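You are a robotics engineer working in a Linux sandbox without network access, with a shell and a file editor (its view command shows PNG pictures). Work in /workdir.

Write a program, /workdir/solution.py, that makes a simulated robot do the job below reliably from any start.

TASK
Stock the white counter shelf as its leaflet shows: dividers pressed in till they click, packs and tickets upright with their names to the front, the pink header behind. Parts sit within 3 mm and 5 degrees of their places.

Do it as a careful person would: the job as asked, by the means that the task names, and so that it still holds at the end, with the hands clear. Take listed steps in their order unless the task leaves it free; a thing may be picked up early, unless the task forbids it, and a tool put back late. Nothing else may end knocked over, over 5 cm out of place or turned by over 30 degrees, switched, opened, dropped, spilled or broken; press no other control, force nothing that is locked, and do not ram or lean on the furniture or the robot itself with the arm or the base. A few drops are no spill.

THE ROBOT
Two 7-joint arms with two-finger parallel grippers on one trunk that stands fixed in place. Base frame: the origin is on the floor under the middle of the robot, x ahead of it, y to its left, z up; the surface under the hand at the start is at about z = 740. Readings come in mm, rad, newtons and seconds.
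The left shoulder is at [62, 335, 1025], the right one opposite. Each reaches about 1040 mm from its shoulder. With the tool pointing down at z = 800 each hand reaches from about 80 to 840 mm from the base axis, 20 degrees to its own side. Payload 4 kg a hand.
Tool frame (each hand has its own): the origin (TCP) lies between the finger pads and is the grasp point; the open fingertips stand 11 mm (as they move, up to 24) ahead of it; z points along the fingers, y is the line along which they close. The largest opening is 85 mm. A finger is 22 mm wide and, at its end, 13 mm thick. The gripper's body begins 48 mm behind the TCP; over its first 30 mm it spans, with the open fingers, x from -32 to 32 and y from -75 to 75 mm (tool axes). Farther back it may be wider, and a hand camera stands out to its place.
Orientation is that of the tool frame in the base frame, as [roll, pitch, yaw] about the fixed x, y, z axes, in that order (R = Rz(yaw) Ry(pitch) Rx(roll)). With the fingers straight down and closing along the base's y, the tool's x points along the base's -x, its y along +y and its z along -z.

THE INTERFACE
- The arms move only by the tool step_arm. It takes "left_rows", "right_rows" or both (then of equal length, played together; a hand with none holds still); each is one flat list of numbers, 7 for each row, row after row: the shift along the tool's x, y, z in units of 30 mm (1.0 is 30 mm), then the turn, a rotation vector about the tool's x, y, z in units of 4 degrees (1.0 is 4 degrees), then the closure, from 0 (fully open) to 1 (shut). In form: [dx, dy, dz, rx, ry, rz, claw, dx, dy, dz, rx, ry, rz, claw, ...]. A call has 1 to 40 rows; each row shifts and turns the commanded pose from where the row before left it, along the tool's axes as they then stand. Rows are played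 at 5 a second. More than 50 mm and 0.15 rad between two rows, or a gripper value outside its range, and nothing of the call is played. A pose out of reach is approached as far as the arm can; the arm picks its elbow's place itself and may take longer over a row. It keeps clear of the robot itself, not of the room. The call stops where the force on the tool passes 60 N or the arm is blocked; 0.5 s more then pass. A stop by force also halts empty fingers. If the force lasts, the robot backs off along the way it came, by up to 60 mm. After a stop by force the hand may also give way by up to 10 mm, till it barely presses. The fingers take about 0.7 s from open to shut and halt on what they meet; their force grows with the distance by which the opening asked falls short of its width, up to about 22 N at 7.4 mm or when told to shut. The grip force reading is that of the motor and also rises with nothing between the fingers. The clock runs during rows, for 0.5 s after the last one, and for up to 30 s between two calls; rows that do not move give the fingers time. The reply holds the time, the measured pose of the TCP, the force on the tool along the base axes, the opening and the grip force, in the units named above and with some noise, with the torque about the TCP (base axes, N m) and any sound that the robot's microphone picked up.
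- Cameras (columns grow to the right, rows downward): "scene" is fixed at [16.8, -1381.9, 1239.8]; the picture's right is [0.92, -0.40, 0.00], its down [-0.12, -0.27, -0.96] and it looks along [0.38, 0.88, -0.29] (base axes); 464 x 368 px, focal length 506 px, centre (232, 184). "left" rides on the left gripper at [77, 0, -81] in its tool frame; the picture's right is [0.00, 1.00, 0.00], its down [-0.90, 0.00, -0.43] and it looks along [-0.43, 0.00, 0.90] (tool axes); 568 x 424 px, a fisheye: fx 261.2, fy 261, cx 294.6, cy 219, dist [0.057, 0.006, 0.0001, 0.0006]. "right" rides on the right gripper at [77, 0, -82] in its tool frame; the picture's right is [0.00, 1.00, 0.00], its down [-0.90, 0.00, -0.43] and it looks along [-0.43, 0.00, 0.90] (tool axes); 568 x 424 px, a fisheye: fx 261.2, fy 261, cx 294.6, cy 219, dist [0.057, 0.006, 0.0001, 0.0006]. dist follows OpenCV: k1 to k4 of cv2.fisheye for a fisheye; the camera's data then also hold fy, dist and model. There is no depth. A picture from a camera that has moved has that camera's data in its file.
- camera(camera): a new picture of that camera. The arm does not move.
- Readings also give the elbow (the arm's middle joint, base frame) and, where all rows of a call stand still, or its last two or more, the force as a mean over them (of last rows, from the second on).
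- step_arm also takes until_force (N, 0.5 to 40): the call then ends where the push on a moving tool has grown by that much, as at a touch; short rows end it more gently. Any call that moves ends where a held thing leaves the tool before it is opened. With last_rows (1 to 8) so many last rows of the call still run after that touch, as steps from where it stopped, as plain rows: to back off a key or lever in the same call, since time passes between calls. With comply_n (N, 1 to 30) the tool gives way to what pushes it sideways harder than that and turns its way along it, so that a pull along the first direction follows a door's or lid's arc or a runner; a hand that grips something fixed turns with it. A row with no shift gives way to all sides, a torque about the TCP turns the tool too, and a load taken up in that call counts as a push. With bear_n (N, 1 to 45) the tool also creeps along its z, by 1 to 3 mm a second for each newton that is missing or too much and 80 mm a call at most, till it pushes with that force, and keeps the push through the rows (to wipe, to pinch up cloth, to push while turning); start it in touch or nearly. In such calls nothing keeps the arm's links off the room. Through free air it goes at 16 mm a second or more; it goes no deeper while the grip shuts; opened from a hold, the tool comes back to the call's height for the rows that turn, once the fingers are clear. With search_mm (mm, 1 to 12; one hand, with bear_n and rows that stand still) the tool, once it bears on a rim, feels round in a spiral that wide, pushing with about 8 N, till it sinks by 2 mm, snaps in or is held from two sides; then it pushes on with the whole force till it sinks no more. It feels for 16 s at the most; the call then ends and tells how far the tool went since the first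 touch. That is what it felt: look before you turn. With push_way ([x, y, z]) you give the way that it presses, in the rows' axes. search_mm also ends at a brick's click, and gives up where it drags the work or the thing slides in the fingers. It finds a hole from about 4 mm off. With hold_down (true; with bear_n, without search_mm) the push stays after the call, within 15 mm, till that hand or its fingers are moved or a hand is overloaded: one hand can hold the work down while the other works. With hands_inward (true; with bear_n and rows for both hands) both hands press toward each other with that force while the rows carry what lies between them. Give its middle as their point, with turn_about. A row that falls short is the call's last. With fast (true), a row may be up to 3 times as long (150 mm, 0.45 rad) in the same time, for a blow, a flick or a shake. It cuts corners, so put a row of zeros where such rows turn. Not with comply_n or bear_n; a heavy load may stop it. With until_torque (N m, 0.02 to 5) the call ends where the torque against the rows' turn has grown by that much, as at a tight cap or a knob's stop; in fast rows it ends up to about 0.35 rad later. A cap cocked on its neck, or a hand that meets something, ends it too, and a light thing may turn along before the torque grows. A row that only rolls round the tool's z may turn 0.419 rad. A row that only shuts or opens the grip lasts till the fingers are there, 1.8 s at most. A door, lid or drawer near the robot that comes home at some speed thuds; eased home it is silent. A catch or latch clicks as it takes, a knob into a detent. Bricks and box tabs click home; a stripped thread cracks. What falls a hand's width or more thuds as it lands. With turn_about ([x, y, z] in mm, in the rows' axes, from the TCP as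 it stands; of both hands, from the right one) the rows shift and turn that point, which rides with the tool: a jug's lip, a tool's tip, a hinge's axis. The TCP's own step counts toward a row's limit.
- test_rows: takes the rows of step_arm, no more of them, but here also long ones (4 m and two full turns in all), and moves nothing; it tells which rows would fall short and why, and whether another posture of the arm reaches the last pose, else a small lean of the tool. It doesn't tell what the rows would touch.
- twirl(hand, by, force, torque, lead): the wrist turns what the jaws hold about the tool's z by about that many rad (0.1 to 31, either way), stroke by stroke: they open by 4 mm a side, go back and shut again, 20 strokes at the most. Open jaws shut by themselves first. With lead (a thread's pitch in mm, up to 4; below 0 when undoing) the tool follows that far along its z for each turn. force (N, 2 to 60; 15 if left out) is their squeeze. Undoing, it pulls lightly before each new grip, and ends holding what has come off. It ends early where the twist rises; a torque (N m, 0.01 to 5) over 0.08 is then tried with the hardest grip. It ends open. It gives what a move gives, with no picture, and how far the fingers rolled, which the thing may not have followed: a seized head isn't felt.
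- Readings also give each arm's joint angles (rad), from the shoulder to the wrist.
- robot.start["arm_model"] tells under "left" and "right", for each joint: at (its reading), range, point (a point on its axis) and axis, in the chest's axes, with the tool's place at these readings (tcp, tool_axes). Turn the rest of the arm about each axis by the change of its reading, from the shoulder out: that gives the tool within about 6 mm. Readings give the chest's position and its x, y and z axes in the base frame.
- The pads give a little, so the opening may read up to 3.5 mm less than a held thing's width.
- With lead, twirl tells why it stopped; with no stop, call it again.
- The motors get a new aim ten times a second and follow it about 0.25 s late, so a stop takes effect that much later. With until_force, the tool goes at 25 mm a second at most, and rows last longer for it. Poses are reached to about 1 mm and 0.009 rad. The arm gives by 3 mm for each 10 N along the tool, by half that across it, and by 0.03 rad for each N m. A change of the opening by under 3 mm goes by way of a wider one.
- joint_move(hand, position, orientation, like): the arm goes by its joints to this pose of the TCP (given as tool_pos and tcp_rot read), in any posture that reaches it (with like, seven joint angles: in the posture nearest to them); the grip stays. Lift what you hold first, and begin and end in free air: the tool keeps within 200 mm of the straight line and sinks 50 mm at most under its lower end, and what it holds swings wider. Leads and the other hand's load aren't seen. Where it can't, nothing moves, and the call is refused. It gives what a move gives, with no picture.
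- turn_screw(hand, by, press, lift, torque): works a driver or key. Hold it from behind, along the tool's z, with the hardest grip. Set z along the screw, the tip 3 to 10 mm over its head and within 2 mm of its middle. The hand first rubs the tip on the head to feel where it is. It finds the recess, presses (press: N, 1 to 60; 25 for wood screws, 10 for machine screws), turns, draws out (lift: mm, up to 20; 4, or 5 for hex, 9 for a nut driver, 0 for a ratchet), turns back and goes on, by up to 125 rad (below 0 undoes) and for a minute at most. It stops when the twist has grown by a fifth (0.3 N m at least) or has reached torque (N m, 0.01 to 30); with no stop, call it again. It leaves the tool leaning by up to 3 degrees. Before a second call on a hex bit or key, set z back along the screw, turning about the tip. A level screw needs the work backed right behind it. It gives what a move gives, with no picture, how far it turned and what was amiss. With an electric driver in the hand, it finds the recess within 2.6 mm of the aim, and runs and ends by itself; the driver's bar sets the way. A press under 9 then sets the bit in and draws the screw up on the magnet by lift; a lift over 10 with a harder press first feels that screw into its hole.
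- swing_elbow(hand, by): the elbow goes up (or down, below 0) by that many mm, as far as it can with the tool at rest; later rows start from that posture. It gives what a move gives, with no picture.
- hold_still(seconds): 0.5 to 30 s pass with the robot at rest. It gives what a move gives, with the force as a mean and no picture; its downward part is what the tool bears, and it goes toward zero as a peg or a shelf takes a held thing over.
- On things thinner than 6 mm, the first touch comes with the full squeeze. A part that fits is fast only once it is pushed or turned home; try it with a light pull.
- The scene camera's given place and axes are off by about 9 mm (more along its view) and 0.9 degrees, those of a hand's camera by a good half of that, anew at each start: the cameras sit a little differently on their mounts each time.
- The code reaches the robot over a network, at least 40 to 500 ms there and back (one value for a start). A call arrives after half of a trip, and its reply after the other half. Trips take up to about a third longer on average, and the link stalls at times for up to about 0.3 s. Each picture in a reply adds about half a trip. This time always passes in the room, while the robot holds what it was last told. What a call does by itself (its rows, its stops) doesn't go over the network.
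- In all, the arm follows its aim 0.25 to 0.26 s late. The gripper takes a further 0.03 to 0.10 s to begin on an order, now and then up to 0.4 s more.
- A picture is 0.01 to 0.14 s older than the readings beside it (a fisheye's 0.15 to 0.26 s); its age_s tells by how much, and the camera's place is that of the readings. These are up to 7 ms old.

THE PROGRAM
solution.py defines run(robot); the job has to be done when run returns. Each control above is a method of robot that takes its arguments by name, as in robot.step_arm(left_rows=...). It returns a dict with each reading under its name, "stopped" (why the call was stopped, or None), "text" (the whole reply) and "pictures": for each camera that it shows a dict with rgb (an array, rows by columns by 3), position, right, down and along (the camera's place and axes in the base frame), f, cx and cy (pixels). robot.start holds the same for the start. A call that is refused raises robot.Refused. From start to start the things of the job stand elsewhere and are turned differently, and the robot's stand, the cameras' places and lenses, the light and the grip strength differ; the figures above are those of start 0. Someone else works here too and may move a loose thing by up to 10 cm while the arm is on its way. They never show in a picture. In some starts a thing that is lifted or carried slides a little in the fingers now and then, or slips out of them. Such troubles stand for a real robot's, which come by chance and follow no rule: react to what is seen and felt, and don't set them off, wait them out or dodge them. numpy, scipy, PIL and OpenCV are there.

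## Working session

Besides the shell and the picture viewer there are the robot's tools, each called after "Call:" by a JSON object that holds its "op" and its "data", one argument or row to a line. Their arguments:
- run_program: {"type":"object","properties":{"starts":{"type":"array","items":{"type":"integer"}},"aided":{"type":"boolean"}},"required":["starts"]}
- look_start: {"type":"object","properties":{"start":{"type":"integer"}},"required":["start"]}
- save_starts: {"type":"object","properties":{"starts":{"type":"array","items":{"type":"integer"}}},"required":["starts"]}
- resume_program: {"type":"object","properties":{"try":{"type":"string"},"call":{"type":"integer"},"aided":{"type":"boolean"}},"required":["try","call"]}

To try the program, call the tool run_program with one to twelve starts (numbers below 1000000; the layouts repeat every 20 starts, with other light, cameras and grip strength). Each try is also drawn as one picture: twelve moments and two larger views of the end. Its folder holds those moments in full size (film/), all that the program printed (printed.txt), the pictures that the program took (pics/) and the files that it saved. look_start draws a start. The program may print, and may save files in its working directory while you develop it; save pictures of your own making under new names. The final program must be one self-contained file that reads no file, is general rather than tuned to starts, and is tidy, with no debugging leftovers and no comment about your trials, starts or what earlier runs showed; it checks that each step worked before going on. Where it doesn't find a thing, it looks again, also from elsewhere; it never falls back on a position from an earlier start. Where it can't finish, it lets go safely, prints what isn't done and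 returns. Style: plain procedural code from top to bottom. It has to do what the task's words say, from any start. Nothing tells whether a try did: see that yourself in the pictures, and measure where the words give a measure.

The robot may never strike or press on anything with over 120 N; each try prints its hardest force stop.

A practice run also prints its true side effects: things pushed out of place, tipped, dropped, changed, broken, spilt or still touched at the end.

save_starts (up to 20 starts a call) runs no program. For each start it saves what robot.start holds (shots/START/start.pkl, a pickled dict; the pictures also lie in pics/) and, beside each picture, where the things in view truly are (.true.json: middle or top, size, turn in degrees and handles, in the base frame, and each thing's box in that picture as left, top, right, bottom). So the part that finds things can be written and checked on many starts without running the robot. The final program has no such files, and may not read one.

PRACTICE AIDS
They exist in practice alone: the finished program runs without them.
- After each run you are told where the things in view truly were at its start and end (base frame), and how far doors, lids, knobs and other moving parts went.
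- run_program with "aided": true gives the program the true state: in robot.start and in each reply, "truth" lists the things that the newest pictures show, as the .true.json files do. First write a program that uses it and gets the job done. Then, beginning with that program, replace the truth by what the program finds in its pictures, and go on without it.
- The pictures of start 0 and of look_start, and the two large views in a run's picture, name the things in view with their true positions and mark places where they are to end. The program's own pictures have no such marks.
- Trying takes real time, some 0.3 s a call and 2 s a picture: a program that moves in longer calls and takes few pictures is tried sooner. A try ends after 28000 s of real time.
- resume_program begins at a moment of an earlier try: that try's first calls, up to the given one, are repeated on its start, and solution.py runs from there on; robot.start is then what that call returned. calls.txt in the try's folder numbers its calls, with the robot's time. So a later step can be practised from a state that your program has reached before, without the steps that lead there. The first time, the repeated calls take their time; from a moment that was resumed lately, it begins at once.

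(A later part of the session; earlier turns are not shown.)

```bash
cd /workdir && ls && cat build.sh && ls runs/013_start7 && cat runs/013_start7/notes.txt | head -150
```

```text
build.sh
dev
pics
runs
shots
solution.py
start0
tools
view
#!/bin/sh
cd /workdir
cat dev/p1_base.py > solution.py; printf '\n\n' >> solution.py
cat dev/p2_see.py dev/p3_room.py dev/p4_find.py dev/p5_job.py $1 dev/rec.py >> solution.py
python -c "import ast;ast.parse(open('solution.py').read())"
calls.txt
film
film.png
log.pkl
notes.txt
pics
printed.txt
solution.py
[11] shelf left [481.08, -108.61] -89.73 0.92 [-0.5, 1.91, -4.32] [7.08, -7.37, 1.37]
[11] leaflet 122.86
[30] shelf right [483.33, -108.64] -89.53 0.94 [-2.47, 3.95, 1.35] [-3.49, -7.36, 1.32]
[58] found white pack [397.3, -396.11] 141.03 0.91 0.94
[58] found yellow pack [353.89, 166.03] 91.59 0.93 0.58
[58] found blue pack [537.86, 195.44] -71.8 0.91 0.5
[58] found black pack [452.13, 275.54] 92.97 0.69 0.42
[58] found white pack [635.52, 264.34] -107.18 0.88 0.4
[58] found yellow pack [549.42, -498.35] 98.01 0.89 0.78
[58] found blue pack [430.36, -512.08] 72.53 0.87 0.88
[58] found black pack [452.09, 275.53] 93.07 0.69 0.42
[58] found divider [289.18, -278.83] 87.85 0.83 0.6
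[58] found divider [307.78, -188.69] 102.32 0.78 0.66
[58] found divider [286.78, -133.58] 79.19 0.66 0.74
[58] found pink header [292.3, -425.83] -90.0 0.88 0.97
[58] found white ticket [284.4, 46.46] -89.77 0.59 0.48
[58] found yellow ticket [287.51, 196.56] -90.3 0.73 0.96
[58] found blue ticket [284.58, -26.53] -89.88 0.69 0.43
[58] found black ticket [286.84, 121.66] -90.67 0.65 0.74
[76] found black pack [451.56, 275.41] 92.59 0.72 0.39
[76] found white pack [636.02, 265.53] -106.85 0.86 0.44
[76] found black pack [451.61, 275.41] 92.48 0.72 0.39
[94] found black pack [451.27, 275.42] 90.96 0.68 0.39
[94] found black pack [451.27, 275.43] 90.99 0.68 0.39
[97] hover divider [0.1, 0.68, 0.0] -0.12 0.98 T[0.7, -0.1, 0.0] y-0 t0
[104] route divider [406.9, -198.05] 40.0 40.0 40.0
[106] held divider [0.43, 0.0, -6.86] [0.0, 1.46, 0.0] [np.float64(0.51), np.float64(0.51), np.float64(0.5), np.float64(0.5)] T[0.0, -1.0, -6.8] y0 t1
[112] mouth divider 0 0 22.66 [0.39, -0.16, 22.66] T[-0.4, -0.9, 16.0] y-0 t1
[114] held divider [0.15, -0.0, -5.59] [0.0, 0.91, 0.0] [np.float64(0.4), np.float64(0.4), np.float64(0.41), np.float64(0.41)] T[0.0, 0.3, -12.7] y0 t1
[120] mouth divider 0 1 23.36 [-0.1, 0.81, 23.36] T[-0.4, -0.9, 16.0] y1 t2
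[122] held divider [0.41, 0.0, -1.71] [0.0, 0.31, -0.0] [np.float64(0.44), np.float64(0.44), np.float64(0.44), np.float64(0.41)] T[-0.5, 0.6, -9.2] y0 t2
[130] mouth divider 0 -1 8.96 [0.04, -0.07, 8.96] T[0.6, 0.1, 2.0] y1 t2
[132] held divider [-0.77, 0.0, -0.43] [-0.0, -1.56, 0.0] [np.float64(0.78), np.float64(0.76), np.float64(0.76), np.float64(0.75)] T[-0.2, -1.5, -7.6] y-0 t3
[140] mouth divider 1.2 0 14.39 [0.59, -0.3, 14.39] T[-0.4, -0.9, 7.0] y1 t1
[142] held divider [0.02, 0.0, -4.73] [0.0, 0.21, -0.0] [np.float64(0.48), np.float64(0.48), np.float64(0.48), np.float64(0.47)] T[-0.4, -1.3, -12.4] y-0 t1
[148] mouth divider -1.2 0 22.32 [-1.47, -0.5, 22.32] T[1.6, -0.9, 10.0] y-0 t1
[150] held divider [0.0, 0.01, 3.53] [0.0, 0.49, -0.0] [np.float64(0.28), np.float64(0.33), np.float64(0.33), np.float64(0.28)] T[0.4, -1.2, -8.7] y0 t1
[156] mouth divider 0 2.2 22.22 [0.41, 2.82, 22.22] T[-0.4, -3.9, 10.0] y-0 t2
[158] held divider [-0.01, 0.0, 7.55] [-0.0, -1.06, -0.0] [np.float64(0.66), np.float64(0.68), np.float64(0.68), np.float64(0.68)] T[0.2, -1.3, -4.4] y-0 t3
[165] mouth divider 0 -2.2 19.76 [0.83, -1.6, 19.76] T[-0.4, 1.1, 15.0] y-0 t2
[167] held divider [0.17, 0.0, 0.5] [-0.0, -0.37, 0.0] [np.float64(0.7), np.float64(0.68), np.float64(0.71), np.float64(0.71)] T[0.4, -1.0, -3.7] y-0 t2
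[176] mouth divider 2.4 0 14.46 [2.67, 1.67, 14.46] T[-2.4, -2.9, 10.0] y-0 t1
[178] held divider [0.14, 0.0, -0.77] [0.0, 0.07, 0.0] [np.float64(0.62), np.float64(0.61), np.float64(0.62), np.float64(0.62)] T[0.0, -1.0, -4.3] y0 t2
[185] mouth divider -2.4 0 19.63 [-2.21, -0.2, 19.63] T[1.6, -0.9, 15.0] y-0 t2
[187] held divider [-0.66, -0.02, 25.27] [-0.0, -1.81, 0.0] [np.float64(0.41), np.float64(0.63), np.float64(0.62), np.float64(0.72)] T[-0.1, -0.6, 20.5] y0 t2
[187] MISHAP the divider did not go in
[197] again divider [486.09, -210.31, 766.0] 91.61 0.63 0.29
[200] hover divider [-0.08, 0.9, 0.0] -0.18 0.97 T[0.7, -1.0, 0.0] y-0 t0
[210] route divider [285.77, -133.64] 40.0 40.0 40.0
[212] held divider [-0.78, 0.02, 18.04] [-0.0, -2.67, -0.0] [np.float64(0.55), np.float64(0.54), np.float64(0.54), np.float64(0.79)] T[-0.3, -0.7, 18.1] y-0 t0
[217] mouth divider 0 0 4.57 [-0.37, 0.1, 4.57] T[0.6, -0.7, 23.0] y-0 t3
[218] home divider -5.23 ['']
[223] inspect divider [-1.07, -0.16, 0.49] [0.44, 0.73, -0.04] 0.61 TRUE T[0.6, -1.7, 1.0] y1 t0
[227] hover divider [-0.92, 2.67, 0.0] 0.33 0.91 T[82.0, -198.0, 19.0] y3 t8
[234] route divider [286.47, -279.99] 40.0 40.0 40.0
[236] held divider [-0.35, 0.0, -24.07] [0.0, 2.37, -0.0] [np.float64(0.41), 0.0, np.float64(0.01), np.float64(0.05)] T[76.9, -180.1, -27.9] y3 t8
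[242] set down True [-0.23, 0.93, -0.3]
[248] hover divider [-0.67, 0.66, 0.0] 0.02 0.99 T[76.5, -181.5, 19.3] y3 t8
[255] route divider [362.97, -78.42] 40.0 40.0 40.0
[257] held divider [1.16, 0.0, -4.57] [0.0, 2.25, 0.0] [np.float64(0.49), np.float64(0.49), np.float64(0.3), np.float64(0.41)] T[-95.8, -6.5, -33.5] y1 t0
[264] mouth divider 0 0 17.32 [0.04, 0.27, 17.38] T[-95.4, -1.7, 1.0] y1 t0
[266] held divider [-1.52, -0.01, 13.06] [-0.0, -2.43, 0.0] [0.0, np.float64(0.22), np.float64(0.2), np.float64(0.28)] T[-95.7, -3.8, -9.5] y1 t0
[270] mouth divider 0 1 15.72 [0.2, 2.36, 15.8] T[-95.4, -1.7, 1.0] y1 t0
[272] held divider [0.37, 0.0, 2.03] [0.0, 0.11, -0.0] [np.float64(0.31), np.float64(0.26), np.float64(0.3), np.float64(0.31)] T[-95.5, -0.4, -20.8] y0 t0
[282] mouth divider 0 -1 15.22 [-0.14, -0.56, 15.2] T[-95.4, -1.7, 1.0] y1 t0
[284] held divider [-0.19, 0.07, 19.06] [-0.0, -1.88, 0.0] [0.0, np.float64(0.2), np.float64(0.31), np.float64(0.34)] T[-95.4, -4.1, -2.6] y1 t0
[290] mouth divider 1.2 0 14.72 [0.45, -0.03, 14.78] T[-95.4, -1.7, 1.0] y1 t0
[292] held divider [1.06, -0.0, 0.94] [0.0, 0.91, 0.0] [np.float64(0.49), np.float64(0.5), np.float64(0.4), np.float64(0.37)] T[-94.2, -0.5, -20.6] y0 t0
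[301] mouth divider -1.2 0 9.04 [-0.98, 0.19, 9.02] T[-95.4, -1.7, 1.0] y1 t0
[303] held divider [-0.14, 0.0, -1.36] [-0.0, -0.29, -0.0] [np.float64(0.46), np.float64(0.41), np.float64(0.33), np.float64(0.35)] T[-96.9, -0.7, -24.3] y1 t0
[311] mouth divider 0 2.2 10.21 [-0.27, 3.35, 10.24] T[-95.4, -1.7, 1.0] y1 t0
[313] held divider [-1.72, -0.0, -4.18] [-0.0, -1.08, 0.0] [np.float64(0.46), np.float64(0.23), 0.0, 0.0] T[-94.2, -0.4, -27.3] y0 t0
[320] mouth divider 0 -2.2 15.39 [-0.35, -3.09, 15.39] T[-95.4, -1.7, 1.0] y1 t0
[322] held divider [-0.36, -0.01, 15.11] [-0.0, -2.1, 0.0] [np.float64(0.18), np.float64(0.4), np.float64(0.56), np.float64(0.56)] T[-95.2, -4.8, -7.0] y1 t0
[328] mouth divider 2.4 0 5.75 [3.13, 0.89, 5.78] T[-95.4, -1.7, 1.0] y1 t0
[329] home divider -3.65 ['']
[334] inspect divider [-0.17, 0.28, 0.2] [-0.24, -0.67, 0.47] 0.74 TRUE T[-95.4, -1.7, 1.0] y1 t0
[337] hover white pack [-0.1, -0.14, 0.0] 0.14 0.81 T[1.0, -0.5, 0.2] y-0 t0
[347] route white pack [362.97, -332.64] 40.0 40.0 40.0
[350] held white pack [-0.65, 0.0, -0.74] [0.0, -0.85, -0.0] [np.float64(0.57), np.float64(0.57), np.float64(0.52), np.float64(0.28)] T[0.6, 0.3, -0.6] y-0 t0
[355] held white pack [-0.52, 0.0, 0.08] [0.0, -0.31, 0.0] [np.float64(0.63), np.float64(0.47), np.float64(0.37), np.float64(0.35)] T[-0.1, 0.6, -0.9] y-0 t10
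[361] set down True [-0.27, -0.65, 1.03]
[366] inspect white pack [0.78, -1.35, 0.46] [-0.21, 0.5, 0.22] 0.39 TRUE T[-0.5, -7.1, 0.2] y1 t0
[366] MISHAP the white pack is not seen in its place
[374] again white pack [536.94, 188.08, 775.75] 118.1 0.09 0.39
[377] hover yellow pack [-2.77, -1.91, 0.0] -0.22 0.75 T[-0.3, 0.9, 0.2] y1 t0
[386] route yellow pack [356.51, 163.54] 40.0 40.0 40.0
[389] held yellow pack [1.17, -0.0, -0.72] [0.0, 0.85, 0.0] [np.float64(0.73), np.float64(0.72), np.float64(0.41), np.float64(0.42)] T[-1.0, -0.3, -1.3] y-0 t0
[395] held yellow pack [-0.31, 0.65, 3.24] [-0.0, -1.04, 0.0] [np.float64(0.7), np.float64(0.75), np.float64(0.56), np.float64(0.38)] T[-1.3, 0.6, 2.5] y0 t9
[401] set down True [0.01, -0.39, -2.81]
[406] inspect yellow pack [0.06, 0.26, 0.26] [0.21, -0.14, -0.08] 0.71 TRUE T[-1.4, 0.1, 0.2] y-0 t0
[409] hover blue pack [-0.18, -0.11, 0.0] 0.24 0.92 T[1.1, 0.8, 0.2] y-1 t0
[419] route blue pack [362.97, -287.77] 40.0 40.0 40.0
[422] held blue pack [-1.39, 0.0, 0.81] [0.0, -1.63, 0.0] [np.float64(0.62), np.float64(0.65), np.float64(0.65), np.float64(0.57)] T[0.2, 0.2, 0.3] y-0 t0
[428] held blue pack [0.15, 0.0, -0.31] [-0.0, 1.36, -0.0] [np.float64(0.74), np.float64(0.53), np.float64(0.49), np.float64(0.37)] T[-0.8, -0.2, 0.3] y-0 t10
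[431] set down True [-0.01, -0.47, -0.79]
[436] inspect blue pack [-0.31, -1.22, 1.25] [2.32, 0.94, -0.05] 0.34 TRUE T[-0.5, -8.7, 0.2] y-0 t0
[436] MISHAP the blue pack is not seen in its place
[444] again blue pack [452.91, -60.56, 775.75] -84.99 0.59 0.25
[448] hover yellow pack [-0.47, -0.19, 0.0] 0.4 0.8 T[0.9, 0.5, 0.2] y-0 t0
[458] route yellow pack [362.97, -332.64] 40.0 40.0 40.0
[461] held yellow pack [-0.77, 0.0, -1.54] [0.0, -0.89, 0.0] [np.float64(0.67), np.float64(0.64), np.float64(0.67), np.float64(0.66)] T[0.9, -0.1, -1.7] y-0 t0
[467] held yellow pack [-0.24, 0.0, -0.08] [0.0, 0.8, 0.0] [np.float64(0.72), np.float64(0.63), np.float64(0.48), np.float64(0.35)] T[0.1, -0.1, -1.6] y-0 t9
[473] set down True [0.23, -0.1, 1.1]
[478] inspect yellow pack [-0.65, -0.39, 2.1] [2.94, -0.41, -0.11] 0.31 TRUE T[1.1, -7.9, 0.2] y1 t0
[478] MISHAP the yellow pack is not seen in its place
[486] again yellow pack [445.29, -62.34, 775.75] 91.15 0.65 0.42
[489] hover blue pack [2.18, 1.42, 0.0] 0.33 0.89 T[-1.1, 0.5, 0.2] y-1 t0
[499] route blue pack [509.4, 175.8] 280.4700012207031 106.9800033569336 106.9800033569336
[501] MISHAP the right hand fell short
Traceback (most recent call last):
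  File "solution.py", line 1098, in put_in
    (put_in_lane if part['kind'] == 'pack' else put_in_slot)(hand, part, held, seat)
    ~~~~~~~~~~~~~~~~~~~~~~~~~~~~~~~~~~~~~~~~~~~~~~~~~~~~~~~~^^^^^^^^^^^^^^^^^^^^^^^^
  File "solution.py", line 1010, in put_in_lane
    held = carry(hand, part, held, lift @ seat @ front)
  File "solution.py", line 981, in carry
    move(hand, *route(hand, part, held, goal), speed=30)
    ~~~~^^^^^^^^^^^^^^^^^^^^^^^^^^^^^^^^^^^^^^^^^^^^^^^^
  File "solution.py", line 152, in move
    raise Mishap(f'the {hand} hand fell short')
<run_path>.Mishap: the right hand fell short

During handling of the above exception, another exception occurred:

Traceback (most recent call last):
  File "solution.py", line 1163, in run
    _run(_Rec(robot))
    ~~~~^^^^^^^^^^^^^
  File "solution.py", line 1124, in run
    if not put_in(part):
           ~~~~~~^^^^^^
  File "solution.py", line 1107, in put_in
    if not find_again(part):
           ~~~~~~~~~~^^^^^^
  File "solution.py", line 861, in find_again
    views = look_around(hand, last, 4)
  File "solution.py", line 854, in look_around
    return [view_from(hand, *apply(shift(*point) @ turn('z', yaw), [-30, 0, 0])[:2], point[2] - TABLE + 110, yaw) for yaw in headings]
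            ~~~~~~~~~^^^^^^^^^^^^^^^^^^^^^^^^^^^^^^^^^^^^^^^^^^^^^^^^^^^^^^^^^^^^^^^^^^^^^^^^^^^^^^^^^^^^^^^^^^^^
  File "solution.py", line 737, in view_from
    travel(hand, T)
    ~~~~~~^^^^^^^^^
  File "solution.py", line 636, in travel
    move(hand, *stops, goal)
    ~~~~^^^^^^^^^^^^^^^^^^^^
  File "solution.py", line 152, in move
    raise Mishap(f'the {hand} hand fell short')
<run_path>.Mishap: the right hand fell short
```

```bash
cd /workdir && cat dev/p1_base.py dev/p2_see.py
```

```text
from functools import lru_cache

import numpy as np
import cv2
from scipy.spatial.transform import Rotation

inv = np.linalg.inv
norm = np.linalg.norm

FULL_OPENING = 85.0
HANDS = ('right', 'left')
SHOULDER = {'right': np.array([62, -335, 1025]), 'left': np.array([62, 335, 1025])}
WRIST_RANGE = 158.0

robot = None
reading = {}
asked_opening = {}
mount = {}
wood_tone = {}
heard = []


class Mishap(Exception):
    """A step did not work out; the part has to be looked at anew."""


def shift(x=0.0, y=0.0, z=0.0):
    T = np.eye(4)
    T[:3, 3] = x, y, z
    return T


def turn(axis, degrees):
    T = np.eye(4)
    T[:3, :3] = Rotation.from_euler(axis, degrees, degrees=True).as_matrix()
    return T


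def twist(v):
    """The pose given by a shift (mm) and a rotation vector (rad)."""
    T = shift(*v[:3])
    T[:3, :3] = cv2.Rodrigues(np.array(v[3:6], float))[0]
    return T


def rotvec(T):
    return Rotation.from_matrix(T[:3, :3]).as_rotvec()


def apply(T, points):
    return np.asarray(points, float) @ T[:3, :3].T + T[:3, 3]


def unit(v):
    return v / (norm(v, axis=-1, keepdims=True) + 1e-9)


def heading(T):
    """The turn about the vertical, in degrees, judged by the pose's y axis."""
    return np.degrees(np.arctan2(-T[0, 1], T[1, 1]))


def apart(A, B):
    """Distance (mm) and angle (degrees) between two poses."""
    return norm(A[:3, 3] - B[:3, 3]), np.degrees(norm(rotvec(inv(A) @ B)))


DOWN = turn('y', 180)


def pointing_down(x, y, z, yaw):
    return shift(x, y, z) @ turn('z', yaw) @ DOWN


def tool(hand):
    T = shift(*reading[hand + '_tool_pos'])
    T[:3, :3] = Rotation.from_euler('xyz', reading[hand + '_tcp_rot']).as_matrix()
    return T


def opening(hand):
    return reading[hand + '_gripper_width']


def bearing(hand, T):
    return np.degrees(np.arctan2(*(T[:3, 3] - SHOULDER[hand])[1::-1]))


def wrist_turn(hand, T):
    """How far the wrist stands from the middle of its range, where the camera faces away from the shoulder."""
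    return (heading(T) - bearing(hand, T)) % 360 - 180


def extension(hand, T):
    return norm(apply(T, [0, 0, -309.5]) - SHOULDER[hand])


def reaches(hand, *poses):
    return all(265 < extension(hand, T) < 722 and abs(wrist_turn(hand, T)) < WRIST_RANGE for T in poses)


def stretch(hand, A, B, speed):
    """Poses, one a row, that lead straight from A to B and start and end gently."""
    yaw_a, yaw_b = (bearing(hand, T) + wrist_turn(hand, T) for T in (A, B))
    lean_a, lean_b = turn('z', -yaw_a) @ A, turn('z', -yaw_b) @ B
    lean = rotvec(inv(lean_a) @ lean_b)
    length = max(norm(B[:3, 3] - A[:3, 3]), 320 * (np.radians(abs(yaw_b - yaw_a)) + norm(lean)))
    sizes = np.ones(1)
    while sizes.sum() < length:
        k = np.arange(len(sizes) + 1)
        sizes = np.minimum(speed, np.minimum(6 * 2.0 ** k, 1.5 * 2.0 ** k[::-1]))
    poses = []
    for s in np.cumsum(sizes) / sizes.sum():
        T = turn('z', yaw_a + s * (yaw_b - yaw_a)) @ lean_a @ twist(np.r_[0, 0, 0, s * lean])
        T[:3, 3] = A[:3, 3] + s * (B[:3, 3] - A[:3, 3])
        poses.append(T)
    return poses


def way_through(hand, goals, speed):
    poses = [tool(hand)]
    for goal in goals:
        poses += stretch(hand, poses[-1], goal, speed)
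    return poses[1:]


def rows_through(hand, poses):
    """The rows, as one flat list, that take the tool from where it is through these poses."""
    rows = []
    for A, B in zip([tool(hand)] + poses, poses):
        step = inv(A) @ B
        rows += [*(step[:3, 3] / 30), *(np.degrees(rotvec(step)) / 4), 1 - asked_opening[hand] / FULL_OPENING]
    return [float(value) for value in rows]


def take(reply):
    reading.update(reply)
    heard.append(str(reply.get('heard', '')))
    return not reply['stopped']


def play(hand, poses, **options):
    """Takes the tool through these poses and tells whether nothing stopped it."""
    rows = rows_through(hand, poses + poses[-1:])
    return all(take(robot.step_arm(**{hand + '_rows': rows[i:i + 280]}, **options)) for i in range(0, len(rows), 280))


def move(hand, *goals, speed=45.0):
    if not play(hand, way_through(hand, goals, speed)):
        raise Mishap(f'the {hand} hand was stopped')
    if max(apart(tool(hand), goals[-1])) > 8:
        raise Mishap(f'the {hand} hand fell short')


def settle(hand, goal):
    """Takes out what is left of the error after a move."""
    for _ in range(4):
        distance, angle = apart(tool(hand), goal)
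        if distance > 0.5 or angle > 0.3:
            move(hand, goal, speed=4)


def feel(hand, goal, force, speed):
    """Goes toward the goal and tells whether the tool met something; a touch counts when it repeats."""
    for _ in range(8):
        before = tool(hand)
        if play(hand, way_through(hand, [goal], speed), until_force=force):
            return False
        if apart(before, tool(hand))[0] < 1.2:
            break
    return True


def set_opening(hand, width):
    asked_opening[hand] = float(np.clip(width, 0, FULL_OPENING))
    play(hand, [tool(hand)])
# Shapes. A box is its lowest and its highest corner. The shelf's frame lies on the table under the
# middle of its lanes, a part's frame in its middle; x is the width, y points to the back, z up.

TABLE = 740.0
LANES = {'white': -144.0, 'yellow': -48.0, 'blue': 48.0, 'black': 144.0}
CORNERS = np.array([[x, y, z] for x in (0, 1) for y in (0, 1) for z in (0, 1)])


def box(x0, x1, y0, y1, z0, z1):
    return np.array([[x0, y0, z0], [x1, y1, z1]], float)


def centred(*size):
    return np.outer([-0.5, 0.5], size)


def grown(b, by):
    return b + np.outer([-1, 1], np.ones(3) * by)


def corners(b):
    return b[0] + CORNERS * (b[1] - b[0])


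def lattice(b, step):
    """Points that fill a box up to its faces."""
    axes = [np.linspace(low, high, int(np.ceil((high - low) / step)) + 1) for low, high in b.T]
    return np.stack(np.meshgrid(*axes), -1).reshape(-1, 3)


def frame_of(b, step):
    """Points along a box's twelve edges."""
    points = lattice(b, step)
    return points[(np.isclose(points, b[0]) | np.isclose(points, b[1])).sum(1) >= 2]


def pillow():
    """Points on a pack: a box with round edges and slightly bulging sides."""
    half, radius = np.array([37.3, 21.6, 35.7]), 9.5
    p = np.sin(lattice(centred(2, 2, 2), 0.17) * np.pi / 2)
    p = p[abs(p).max(1) > 0.999] * half
    core = np.clip(p, radius - half, half - radius)
    p = core + radius * unit(p - core)
    return p * (1 - (p / half) ** 2 @ [[0, 0.035, 0], [0.04, 0, 0], [0, 0.075, 0]])


def blade():
    arc = np.radians(np.arange(0, 91, 18))
    side = np.r_[[[61.5, -18]], np.c_[49.5 + 12 * np.cos(arc), 14 + 12 * np.sin(arc)]]
    return np.array([[x, sign * y, z] for x in (-1.5, 1.5) for sign in (-1, 1) for y, z in side])


SHELF_WALLS = [box(-196, 196, -80.5, 73.5, 0, 10), box(-196, 196, -66.5, -62.5, 0, 28),
               box(-196, -192, -66.5, 62.5, 0, 60), box(192, 196, -66.5, 62.5, 0, 60),
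               box(-196, 196, 62.5, 73.5, 0, 75), box(-93.7, 93.7, 62.5, 73.5, 0, 91)]
SHELF_WALLS += [box(u - 31.4, u + 31.4, -79.9, -70.1, 0, 22) for u in LANES.values()]
SHELF_SLOTS = [box(-91.2, 91.2, 64.8, 71.2, 75, 91)]
SHELF_SLOTS += [box(u - 28.8, u + 28.8, -77.3, -72.7, 11, 22) for u in LANES.values()]
SHELF_BOXES = SHELF_WALLS + [box(-192, 192, -62.5, 62.5, 0, 20)]

SIZE = {'divider': (12, 123, 52), 'pack': (84, 44, 71.5), 'ticket': (56, 3, 36), 'header': (180, 4, 62)}
PIECES = {'divider': [blade(), corners(box(-6, 6, -61.5, 61.5, -26, -18))],
          'pack': [pillow()],
          'ticket': [corners(centred(*SIZE['ticket']))],
          'header': [corners(centred(*SIZE['header']))],
          'shelf': [corners(b) for b in SHELF_BOXES]}
BOXES = {kind: [np.array([p.min(0), p.max(0)]) for p in pieces] for kind, pieces in PIECES.items()}
BOXES.update({'pack': [centred(*SIZE['pack'])], 'table': [box(-2000, 2000, -2000, 2000, -50, 0)],
              'leaflet': [box(-215, 215, 0, 6, -75, 235)],
              'ticket rack': [box(-31.5, 31.5, -5, 5, -26, -6), box(-52, 52, -18, 18, -26, -18)],
              'header rack': [box(-93, 93, -5.5, 5.5, -39, -15), box(-106, 106, -18, 18, -39, -31)]})
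CORE = {'divider': (5, 123, 52), 'pack': (72, 41, 68), 'ticket': (56, 3, 36), 'header': (180, 4, 62), 
        'shelf': (392, 150, 56), 'leaflet': (410, 2, 150)}
STRIPE = np.array([[-34, -15.6, 34.7], [34, -15.6, 34.7], [34, -9.8, 35.7], [-34, -9.8, 35.7]])
CHANCE = np.random.default_rng(0)
SEEDS = 9000


def gripper_boxes(width):
    """Boxes in the tool frame that hold the fingers, their links and the gripper's body."""
    w = width / 2
    tip = 24.3 - 57 * (1 - np.sqrt(1 - ((w - 6) / 57) ** 2))
    side = [box(-11, 11, w, w + 13, tip - 20, tip), box(-11, 11, w, w + 16, tip - 40, tip - 20),
            box(-14, 14, w, w + 32, tip - 58, tip - 40), box(-20, 20, 0.6 * w, w + 10, tip - 75, tip - 45),
            box(-20, 20, 12, 72, -100, tip - 66)]
    return side + [b[::-1] * [0, -1, 0] + b * [1, 0, 1] for b in side] + [box(-38, 38, -45, 45, -150, -72)]


# Pictures. Colours are told apart by log(R/G), log(G/B) and log brightness, all taken against the
# table's wood; each shade has a middle and a spread.

SHADES = [('wood', (0, 0, 0), (0.06, 0.08, 0.45)), ('wood', (0.12, 0.1, -0.6), (0.06, 0.1, 0.4)),
          ('white', (-0.22, -0.35, 0.4), (0.08, 0.08, 0.4)),
          ('black', (-0.2, -0.32, -0.9), (0.1, 0.12, 0.35)), ('black', (-0.05, -0.05, -1.5), (0.12, 0.2, 0.25)),
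          ('blue', (-0.66, -0.63, 0.15), (0.14, 0.09, 0.5)), ('yellow', (-0.1, 0.38, 0.2), (0.05, 0.14, 0.5)),
          ('pink', (0.55, -0.62, 0.1), (0.22, 0.13, 0.5)), ('teal', (-0.7, -0.28, -0.1), (0.2, 0.07, 0.5)),
          ('orange', (0.2, 0.03, 0.25), (0.06, 0.1, 0.35)), ('ochre', (0.04, 0.39, 0.05), (0.04, 0.12, 0.4))]
STRIPES = {'white': 'orange', 'yellow': 'ochre', 'blue': 'white', 'black': 'teal'}


def look(hand):
    picture = robot.camera(camera=hand)['pictures'][hand]
    pose = shift(*picture['position'])
    pose[:3, :3] = Rotation.from_matrix(np.c_[picture['right'], picture['down'], picture['along']]).as_matrix()
    view = {'hand': hand, 'pose': pose, 'picture': picture, 'tool': tool(hand), 'opening': opening(hand)}
    r, g, b = np.log(cv2.GaussianBlur(picture['rgb'].astype(np.float32), (0, 0), 0.6) + 6).transpose(2, 0, 1)
    tone = np.dstack([r - g, g - b, (r + g + b) / 3])
    if hand not in wood_tone:
        wood_tone[hand] = np.median(tone[(abs(r - g - 0.28) < 0.2) & (abs(g - b - 0.42) < 0.24)], 0)
    view['tone'] = tone - wood_tone[hand]
    return view


def share(view, colours):
    """For each pixel, how likely it is to be of one of these colours."""
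    if 'shades' not in view:
        odds = [(1 + (((view['tone'] - np.float32(middle)) / np.float32(spread)) ** 2).sum(2) / 6) ** -5
                for _, middle, spread in SHADES]
        view['shades'] = (255 * np.array(odds) / sum(odds)).astype(np.uint8)
    return view['shades'][[name in colours for name, _, _ in SHADES]].sum(0, np.float32) / 255


def eye(view):
    return view['pose'] @ mount[view['hand']]


def project(view, points, camera=None):
    picture = view['picture']
    p = apply(inv(eye(view) if camera is None else camera), points)
    r = np.hypot(p[..., 0], p[..., 1]) + 1e-9
    angle = np.arctan2(r, p[..., 2])
    scale = angle * np.polyval([*picture['dist'][::-1], 1], angle ** 2) / r
    return p[..., :2] * scale[..., None] * [picture['f'], picture['fy']] + [picture['cx'] - 0.5, picture['cy'] - 0.5]


def sample(image, pixels, mode=cv2.INTER_LINEAR):
    return cv2.remap(image, pixels.astype(np.float32), None, mode)


def crosses(points, origins, boxes):
    """Which of the segments from the points to the origins pass through a box."""
    way = origins - points + 1e-9
    hit = np.zeros(way.shape[:-1], bool)
    for low, high in boxes:
        a, b = (low - points) / way, (high - points) / way
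        enter, leave = np.minimum(a, b).max(-1), np.maximum(a, b).min(-1)
        hit |= (leave > np.maximum(enter, 0)) & (enter < 1)
    return hit


def hidden(points, origin, pose, boxes, margin):
    return crosses(apply(inv(pose), points), apply(inv(pose), origin), [grown(b, margin) for b in boxes])


def cover(mask, view, pose, boxes):
    """Clears the pixels of the mask in which these boxes appear."""
    for b in boxes:
        pixels = project(view, apply(pose, frame_of(b, 25)))
        cv2.fillConvexPoly(mask, cv2.convexHull(np.round(pixels).astype(np.int32)), 0)


def clear_pixels(view):
    """A mask of the pixels that show neither the gripper nor the dark rim of the lens."""
    if 'clear' not in view:
        picture = view['picture']
        mask = np.zeros(picture['rgb'].shape[:2], np.uint8)
        cv2.circle(mask, (round(picture['cx']), round(picture['cy'])), round(1.12 * picture['f']), 1, -1)
        cover(mask, view, view['tool'], gripper_boxes(view['opening']))
        view['clear'] = cv2.erode(mask, np.ones((5, 5), np.uint8), borderValue=0)
    return view['clear']


# Fitting shapes to the edges in pictures.

def along_ring(ring, step):
    """Points along a closed chain of corners, each with the chain's direction there."""
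    ways = np.roll(ring, -1, 0) - ring
    lengths = norm(ways, axis=1) + 1e-9
    ends = np.cumsum(lengths)
    s = np.arange(step / 2, ends[-1], step)
    k = np.searchsorted(ends, s)
    ways = ways[k] / lengths[k, None]
    return ring[k] + (s - ends[k] + lengths[k])[:, None] * ways, ways


def outline(kind, origin, step):
    """Points on a shape's outline as seen from the origin, with the shape to their left."""
    found = []
    for i, piece in enumerate(PIECES[kind]):
        rays = piece - origin
        ahead = (rays / norm(rays, axis=1, keepdims=True)).mean(0)
        first = np.cross(ahead, np.eye(3)[abs(ahead).argmin()])
        flat = rays @ np.c_[first, np.cross(ahead, first)] / (rays @ ahead).clip(1e-3)[:, None]
        hull = cv2.convexHull(flat.astype(np.float32), clockwise=True, returnPoints=False)[:, 0]
        points, ways = along_ring(piece[hull], step)
        outward = np.cross(points - origin, ways)
        beside = points + 0.7 * outward / (norm(outward, axis=1, keepdims=True) + 1e-9)
        free = ~crosses(origin + 9 * (beside - origin), origin, BOXES[kind][:i] + BOXES[kind][i + 1:])
        found.append((points[free], ways[free]))
    return tuple(np.concatenate(a) for a in zip(*found))


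def shelf_rims(origin):
    """Points on those upper edges of the shelf that show from the origin, with the top face to their left."""
    rims = [along_ring(corners(b)[[3, 7, 5, 1]], 5) for b in SHELF_SLOTS]
    for b in SHELF_WALLS:
        points, ways = along_ring(corners(b)[[1, 5, 7, 3]], 5)
        beside = points + np.cross(ways, [0, 0, 1]) - [0, 0, 0.5]
        free = ~crosses(beside, beside + 0.01, SHELF_BOXES)
        rims.append((points[free], ways[free]))
    points, ways = (np.concatenate(a) for a in zip(*rims))
    shown = ~crosses(points, origin, [grown(b, -0.25) for b in SHELF_BOXES])
    return points[shown], ways[shown]


def find_edges(view, image, pose, points, ways, reach):
    """Looks across each predicted edge point for the picture's edge; in a one-channel image, for a rising one.

    Gives the points for which one was found, their edge pixels, the directions across them, and how
    many points were in view."""
    pixels = project(view, apply(pose, points))
    along = project(view, apply(pose, points + ways)) - pixels
    along /= norm(along, axis=1, keepdims=True) + 1e-9
    across = along[:, ::-1] * [1, -1]
    steps = np.arange(-4 * reach - 2, 4 * reach + 3) / 4
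    lines = pixels[:, None] + steps[:, None] * across[:, None]
    if not len(lines):
        return points, pixels, across, 0
    values = sum(sample(image, lines + k * along[:, None], cv2.INTER_CUBIC) for k in (-1, 0, 1)) / 3
    change = values[:, 4:] - values[:, :-4]
    strength = change if image.ndim == 2 else norm(change, axis=2) / np.sqrt(3)
    k = strength[:, 1:-1].argmax(1) + 1
    before, peak, after = (strength[np.arange(len(k)), k + i] for i in (-1, 0, 1))
    offset = steps[k + 2] + 0.125 * (before - after) / (before - 2 * peak + after - 1e-9)
    seen = sample(clear_pixels(view), lines, cv2.INTER_NEAREST).all(1)
    found = seen & (peak > 4) & (peak > before) & (peak >= after)
    return points[found], (pixels + offset[:, None] * across)[found], across[found], seen.sum()


def solve(errors, start, give, scale):
    """Robust least squares; give tells how far each unknown may be expected to lie from zero."""
    x, free = np.array(start, float), np.flatnonzero(give)
    prior = (0.7 / np.asarray(give, float)[free]) ** 2
    for _ in range(4):
        e = errors(x)
        J = np.array([(errors(x + 1e-5 * d) - e) / 1e-5 for d in np.eye(len(x))[free]]).T
        weighted = J.T / (1 + (e / scale) ** 2)
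        x[free] -= np.linalg.solve(weighted @ J + np.diag(prior), weighted @ e + prior * x[free])
    return x, errors(x)


def edge_errors(matches, pose, mounts):
    return np.concatenate([((project(view, apply(pose, points), view['pose'] @ mounts[view['hand']]) - pixels)
                            * across).sum(1) for view, points, pixels, across, _ in matches])


def fit_shelf(views, guess):
    """Fits the shelf's pose, and with it how the cameras of these views sit on their mounts.

    The outline against the wood gives the rough fit, the rims the fine one."""
    x = np.zeros(18)
    give = [30, 30, 0, 0, 0, 0.2] + [3, 3, 5, 0.007, 0.007, 0.007] * 2
    for rough, reach in ((True, 20), (True, 10), (True, 5), (False, 3), (False, 3), (False, 2), (False, 1.5)):
        pose, matches = guess @ twist(x), []
        for view in views:
            origin = apply(inv(pose), eye(view)[:3, 3])
            if rough:
                points, ways = outline('shelf', origin, 4)
                image = -20 * share(view, ['wood'])
            else:
                points, ways = shelf_rims(origin)
                image = view['picture']['rgb'][..., 2].astype(np.float32)
            matches.append((view, *find_edges(view, image, pose, points, ways, reach)))
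        x, e = solve(lambda x: edge_errors(matches, guess @ twist(x), dict(zip(HANDS, map(twist, (x[6:], x[12:]))))),
                     x, give, 0.25 * reach)
        mount.update(zip(HANDS, map(twist, (x[6:], x[12:]))))
        for view in views:
            view.pop('clear', None)
    return guess @ twist(x), (abs(e) < 1).sum() / max(1, sum(match[-1] for match in matches))


def in_the_way(view, points, others):
    """Which of the points lie behind one of the other things, or next to its outline."""
    origin = eye(view)[:3, 3]
    blocked = np.zeros(len(points), bool)
    for other in others:
        if norm(other['pose'][:2, 3] - points[:, :2], axis=1).min(initial=1e9) < 320:
            blocked |= hidden(points + 2 * unit(origin - points), origin, other['pose'], BOXES[other['kind']], 1.0)
    return blocked


def colours_of(part):
    return [part['colour']] + ([STRIPES[part['colour']]] if part['kind'] == 'pack' else [])


def fit_part(part, views, guess, give, others=(), rough=True):
    """Fits a part's outline to the views; give is its freedom along and about its own axes.

    Gives the pose and the share of the outline that lies on an edge."""
    x = np.zeros(6)
    for by_colour, reach in ((True, 12), (True, 7), (True, 4)) * rough + ((False, 4), (False, 3), (False, 2), (False, 1.5)):
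        pose, matches = guess @ twist(x), []
        for view in views:
            origin = apply(inv(pose), eye(view)[:3, 3])
            contours = [(*outline(part['kind'], origin, 2.5), colours_of(part))]
            if part['kind'] == 'pack' and unit(origin - STRIPE[0])[2] > 0.4:
                contours.append((*along_ring(STRIPE, 1.5), colours_of(part)[1:]))
            for points, ways, colours in contours:
                shown = ~in_the_way(view, apply(pose, points), others)
                image = 20 * share(view, colours) if by_colour else view['picture']['rgb'].astype(np.float32)
                matches.append((view, *find_edges(view, image, pose, points[shown], ways[shown], reach)))
        if sum(len(match[1]) for match in matches) < 12:
            return guess, 0.0
        x, e = solve(lambda x: edge_errors(matches, guess @ twist(x), mount), x, give, 0.3 * reach)
    return guess @ twist(x), (abs(e) < 1).sum() / sum(match[-1] for match in matches)


# Searching by colour. A pose scores by how much more of the colour lies inside its outline than around it.

def colour_maps(thing, views, others):
    """For each view the thing's colour, and which pixels count: not those of known things of that colour."""
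    maps = []
    for view in views:
        counts = clear_pixels(view).copy()
        for other in others:
            if other['colour'] == thing['colour']:
                cover(counts, view, other['pose'], [grown(b, 1.5) for b in BOXES[other['kind']]])
        maps.append((view, np.dstack([share(view, colours_of(thing)) * counts, counts])))
    return maps


def mean_colour(maps, poses, points, half=None):
    """The colour's mean at these points for each pose, and in how many views they show.

    With half, the points lie on the edges of a box of that half size, and only its outline counts."""
    placed = points @ poses[:, :3, :3].transpose(0, 2, 1) + poses[:, None, :3, 3]
    total = np.zeros((len(poses), 2))
    for view, image in maps:
        values = sample(image, project(view, placed))
        if half is not None:
            origin = np.einsum('nij,ni->nj', poses[:, :3, :3], eye(view)[:3, 3] - poses[:, :3, 3])
            facing = np.isclose(abs(points), half) & (np.sign(points) * origin[:, None] > half)
            values *= (facing.sum(2) == 1)[..., None]
        total += values.mean(1)
    return total[:, 0] / (total[:, 1] + 1e-6), total[:, 1]


def contrast(maps, kind, poses):
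    core = centred(*CORE[kind])
    step = max(CORE[kind]) / 4
    inside, shown = mean_colour(maps, poses, lattice(core * 0.88, step))
    around, _ = mean_colour(maps, poses, frame_of(grown(core, 5), step), core[1] + 5)
    return (inside - around) * np.minimum(1, shown / min(2.0, 0.7 * len(maps)))


def jiggled(poses, reach, tilt):
    """The poses, each moved at random over the table; with tilt also up and down and out of level."""
    steps = CHANCE.normal(size=(len(poses), 6)) * reach * np.array([1, 1, tilt, tilt / 40, tilt / 40, 1 / 40])
    moved = poses.copy()
    moved[:, :3, 3] += steps[:, :3]
    moved[:, :3, :3] = Rotation.from_rotvec(steps[:, 3:]).as_matrix() @ poses[:, :3, :3]
    return moved


def search(thing, views, others, spots, rests, tilt=0, count=4):
    """The best matching poses, with their scores, among these ways to rest on these spots."""
    maps, seeds = colour_maps(thing, views, others), []
    for height in {round(rest[2, 3], 1) for rest in rests}:
        centres = np.array([shift(x, y, z + height) for x, y, z in spots])
        colour, shown = mean_colour(maps, centres, corners(centred(2, 2, 2)))
        likely = np.argsort(-colour * np.minimum(1, shown / min(2.0, 0.7 * len(maps))))[:SEEDS // len(rests)]
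        seeds += [centres[likely] @ shift(z=-height) @ rest for rest in rests if round(rest[2, 3], 1) == height]
    seeds = np.concatenate(seeds)
    scores, found = contrast(maps, thing['kind'], seeds), []
    for _ in range(count):
        pose = seeds[scores.argmax()]
        scores[(norm(seeds[:, :3, 3] - pose[:3, 3], axis=1) < 20) & (abs(seeds[:, :3, :3] * pose[:3, :3]).sum(1).min(1) > 0.8)] = -1
        for reach in (5, 3.5, 2.5, 1.5, 1):
            tries = np.r_[pose[None], jiggled(np.tile(pose, (80, 1, 1)), reach, tilt)]
            score = contrast(maps, thing['kind'], tries)
            pose = tries[score.argmax()]
        found.append((score.max(), pose))
    return sorted(found, key=lambda item: -item[0])


def stripe_score(part, views, pose):
    """How much more of its stripe's colour a pack in this pose has on the stripe than beside it."""
    maps = [(view, np.dstack([share(view, colours_of(part)[1:]) * clear_pixels(view), clear_pixels(view)]))
            for view in views if unit(apply(inv(pose), eye(view)[:3, 3]) - STRIPE[0])[2] > 0.25]
    line = lattice(box(-30, 30, -14, -11.5, 35.3, 35.3), 2.5)
    on, beside = mean_colour(maps, np.array([pose, pose @ shift(y=8)]), line)[0]
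    return on - beside
```

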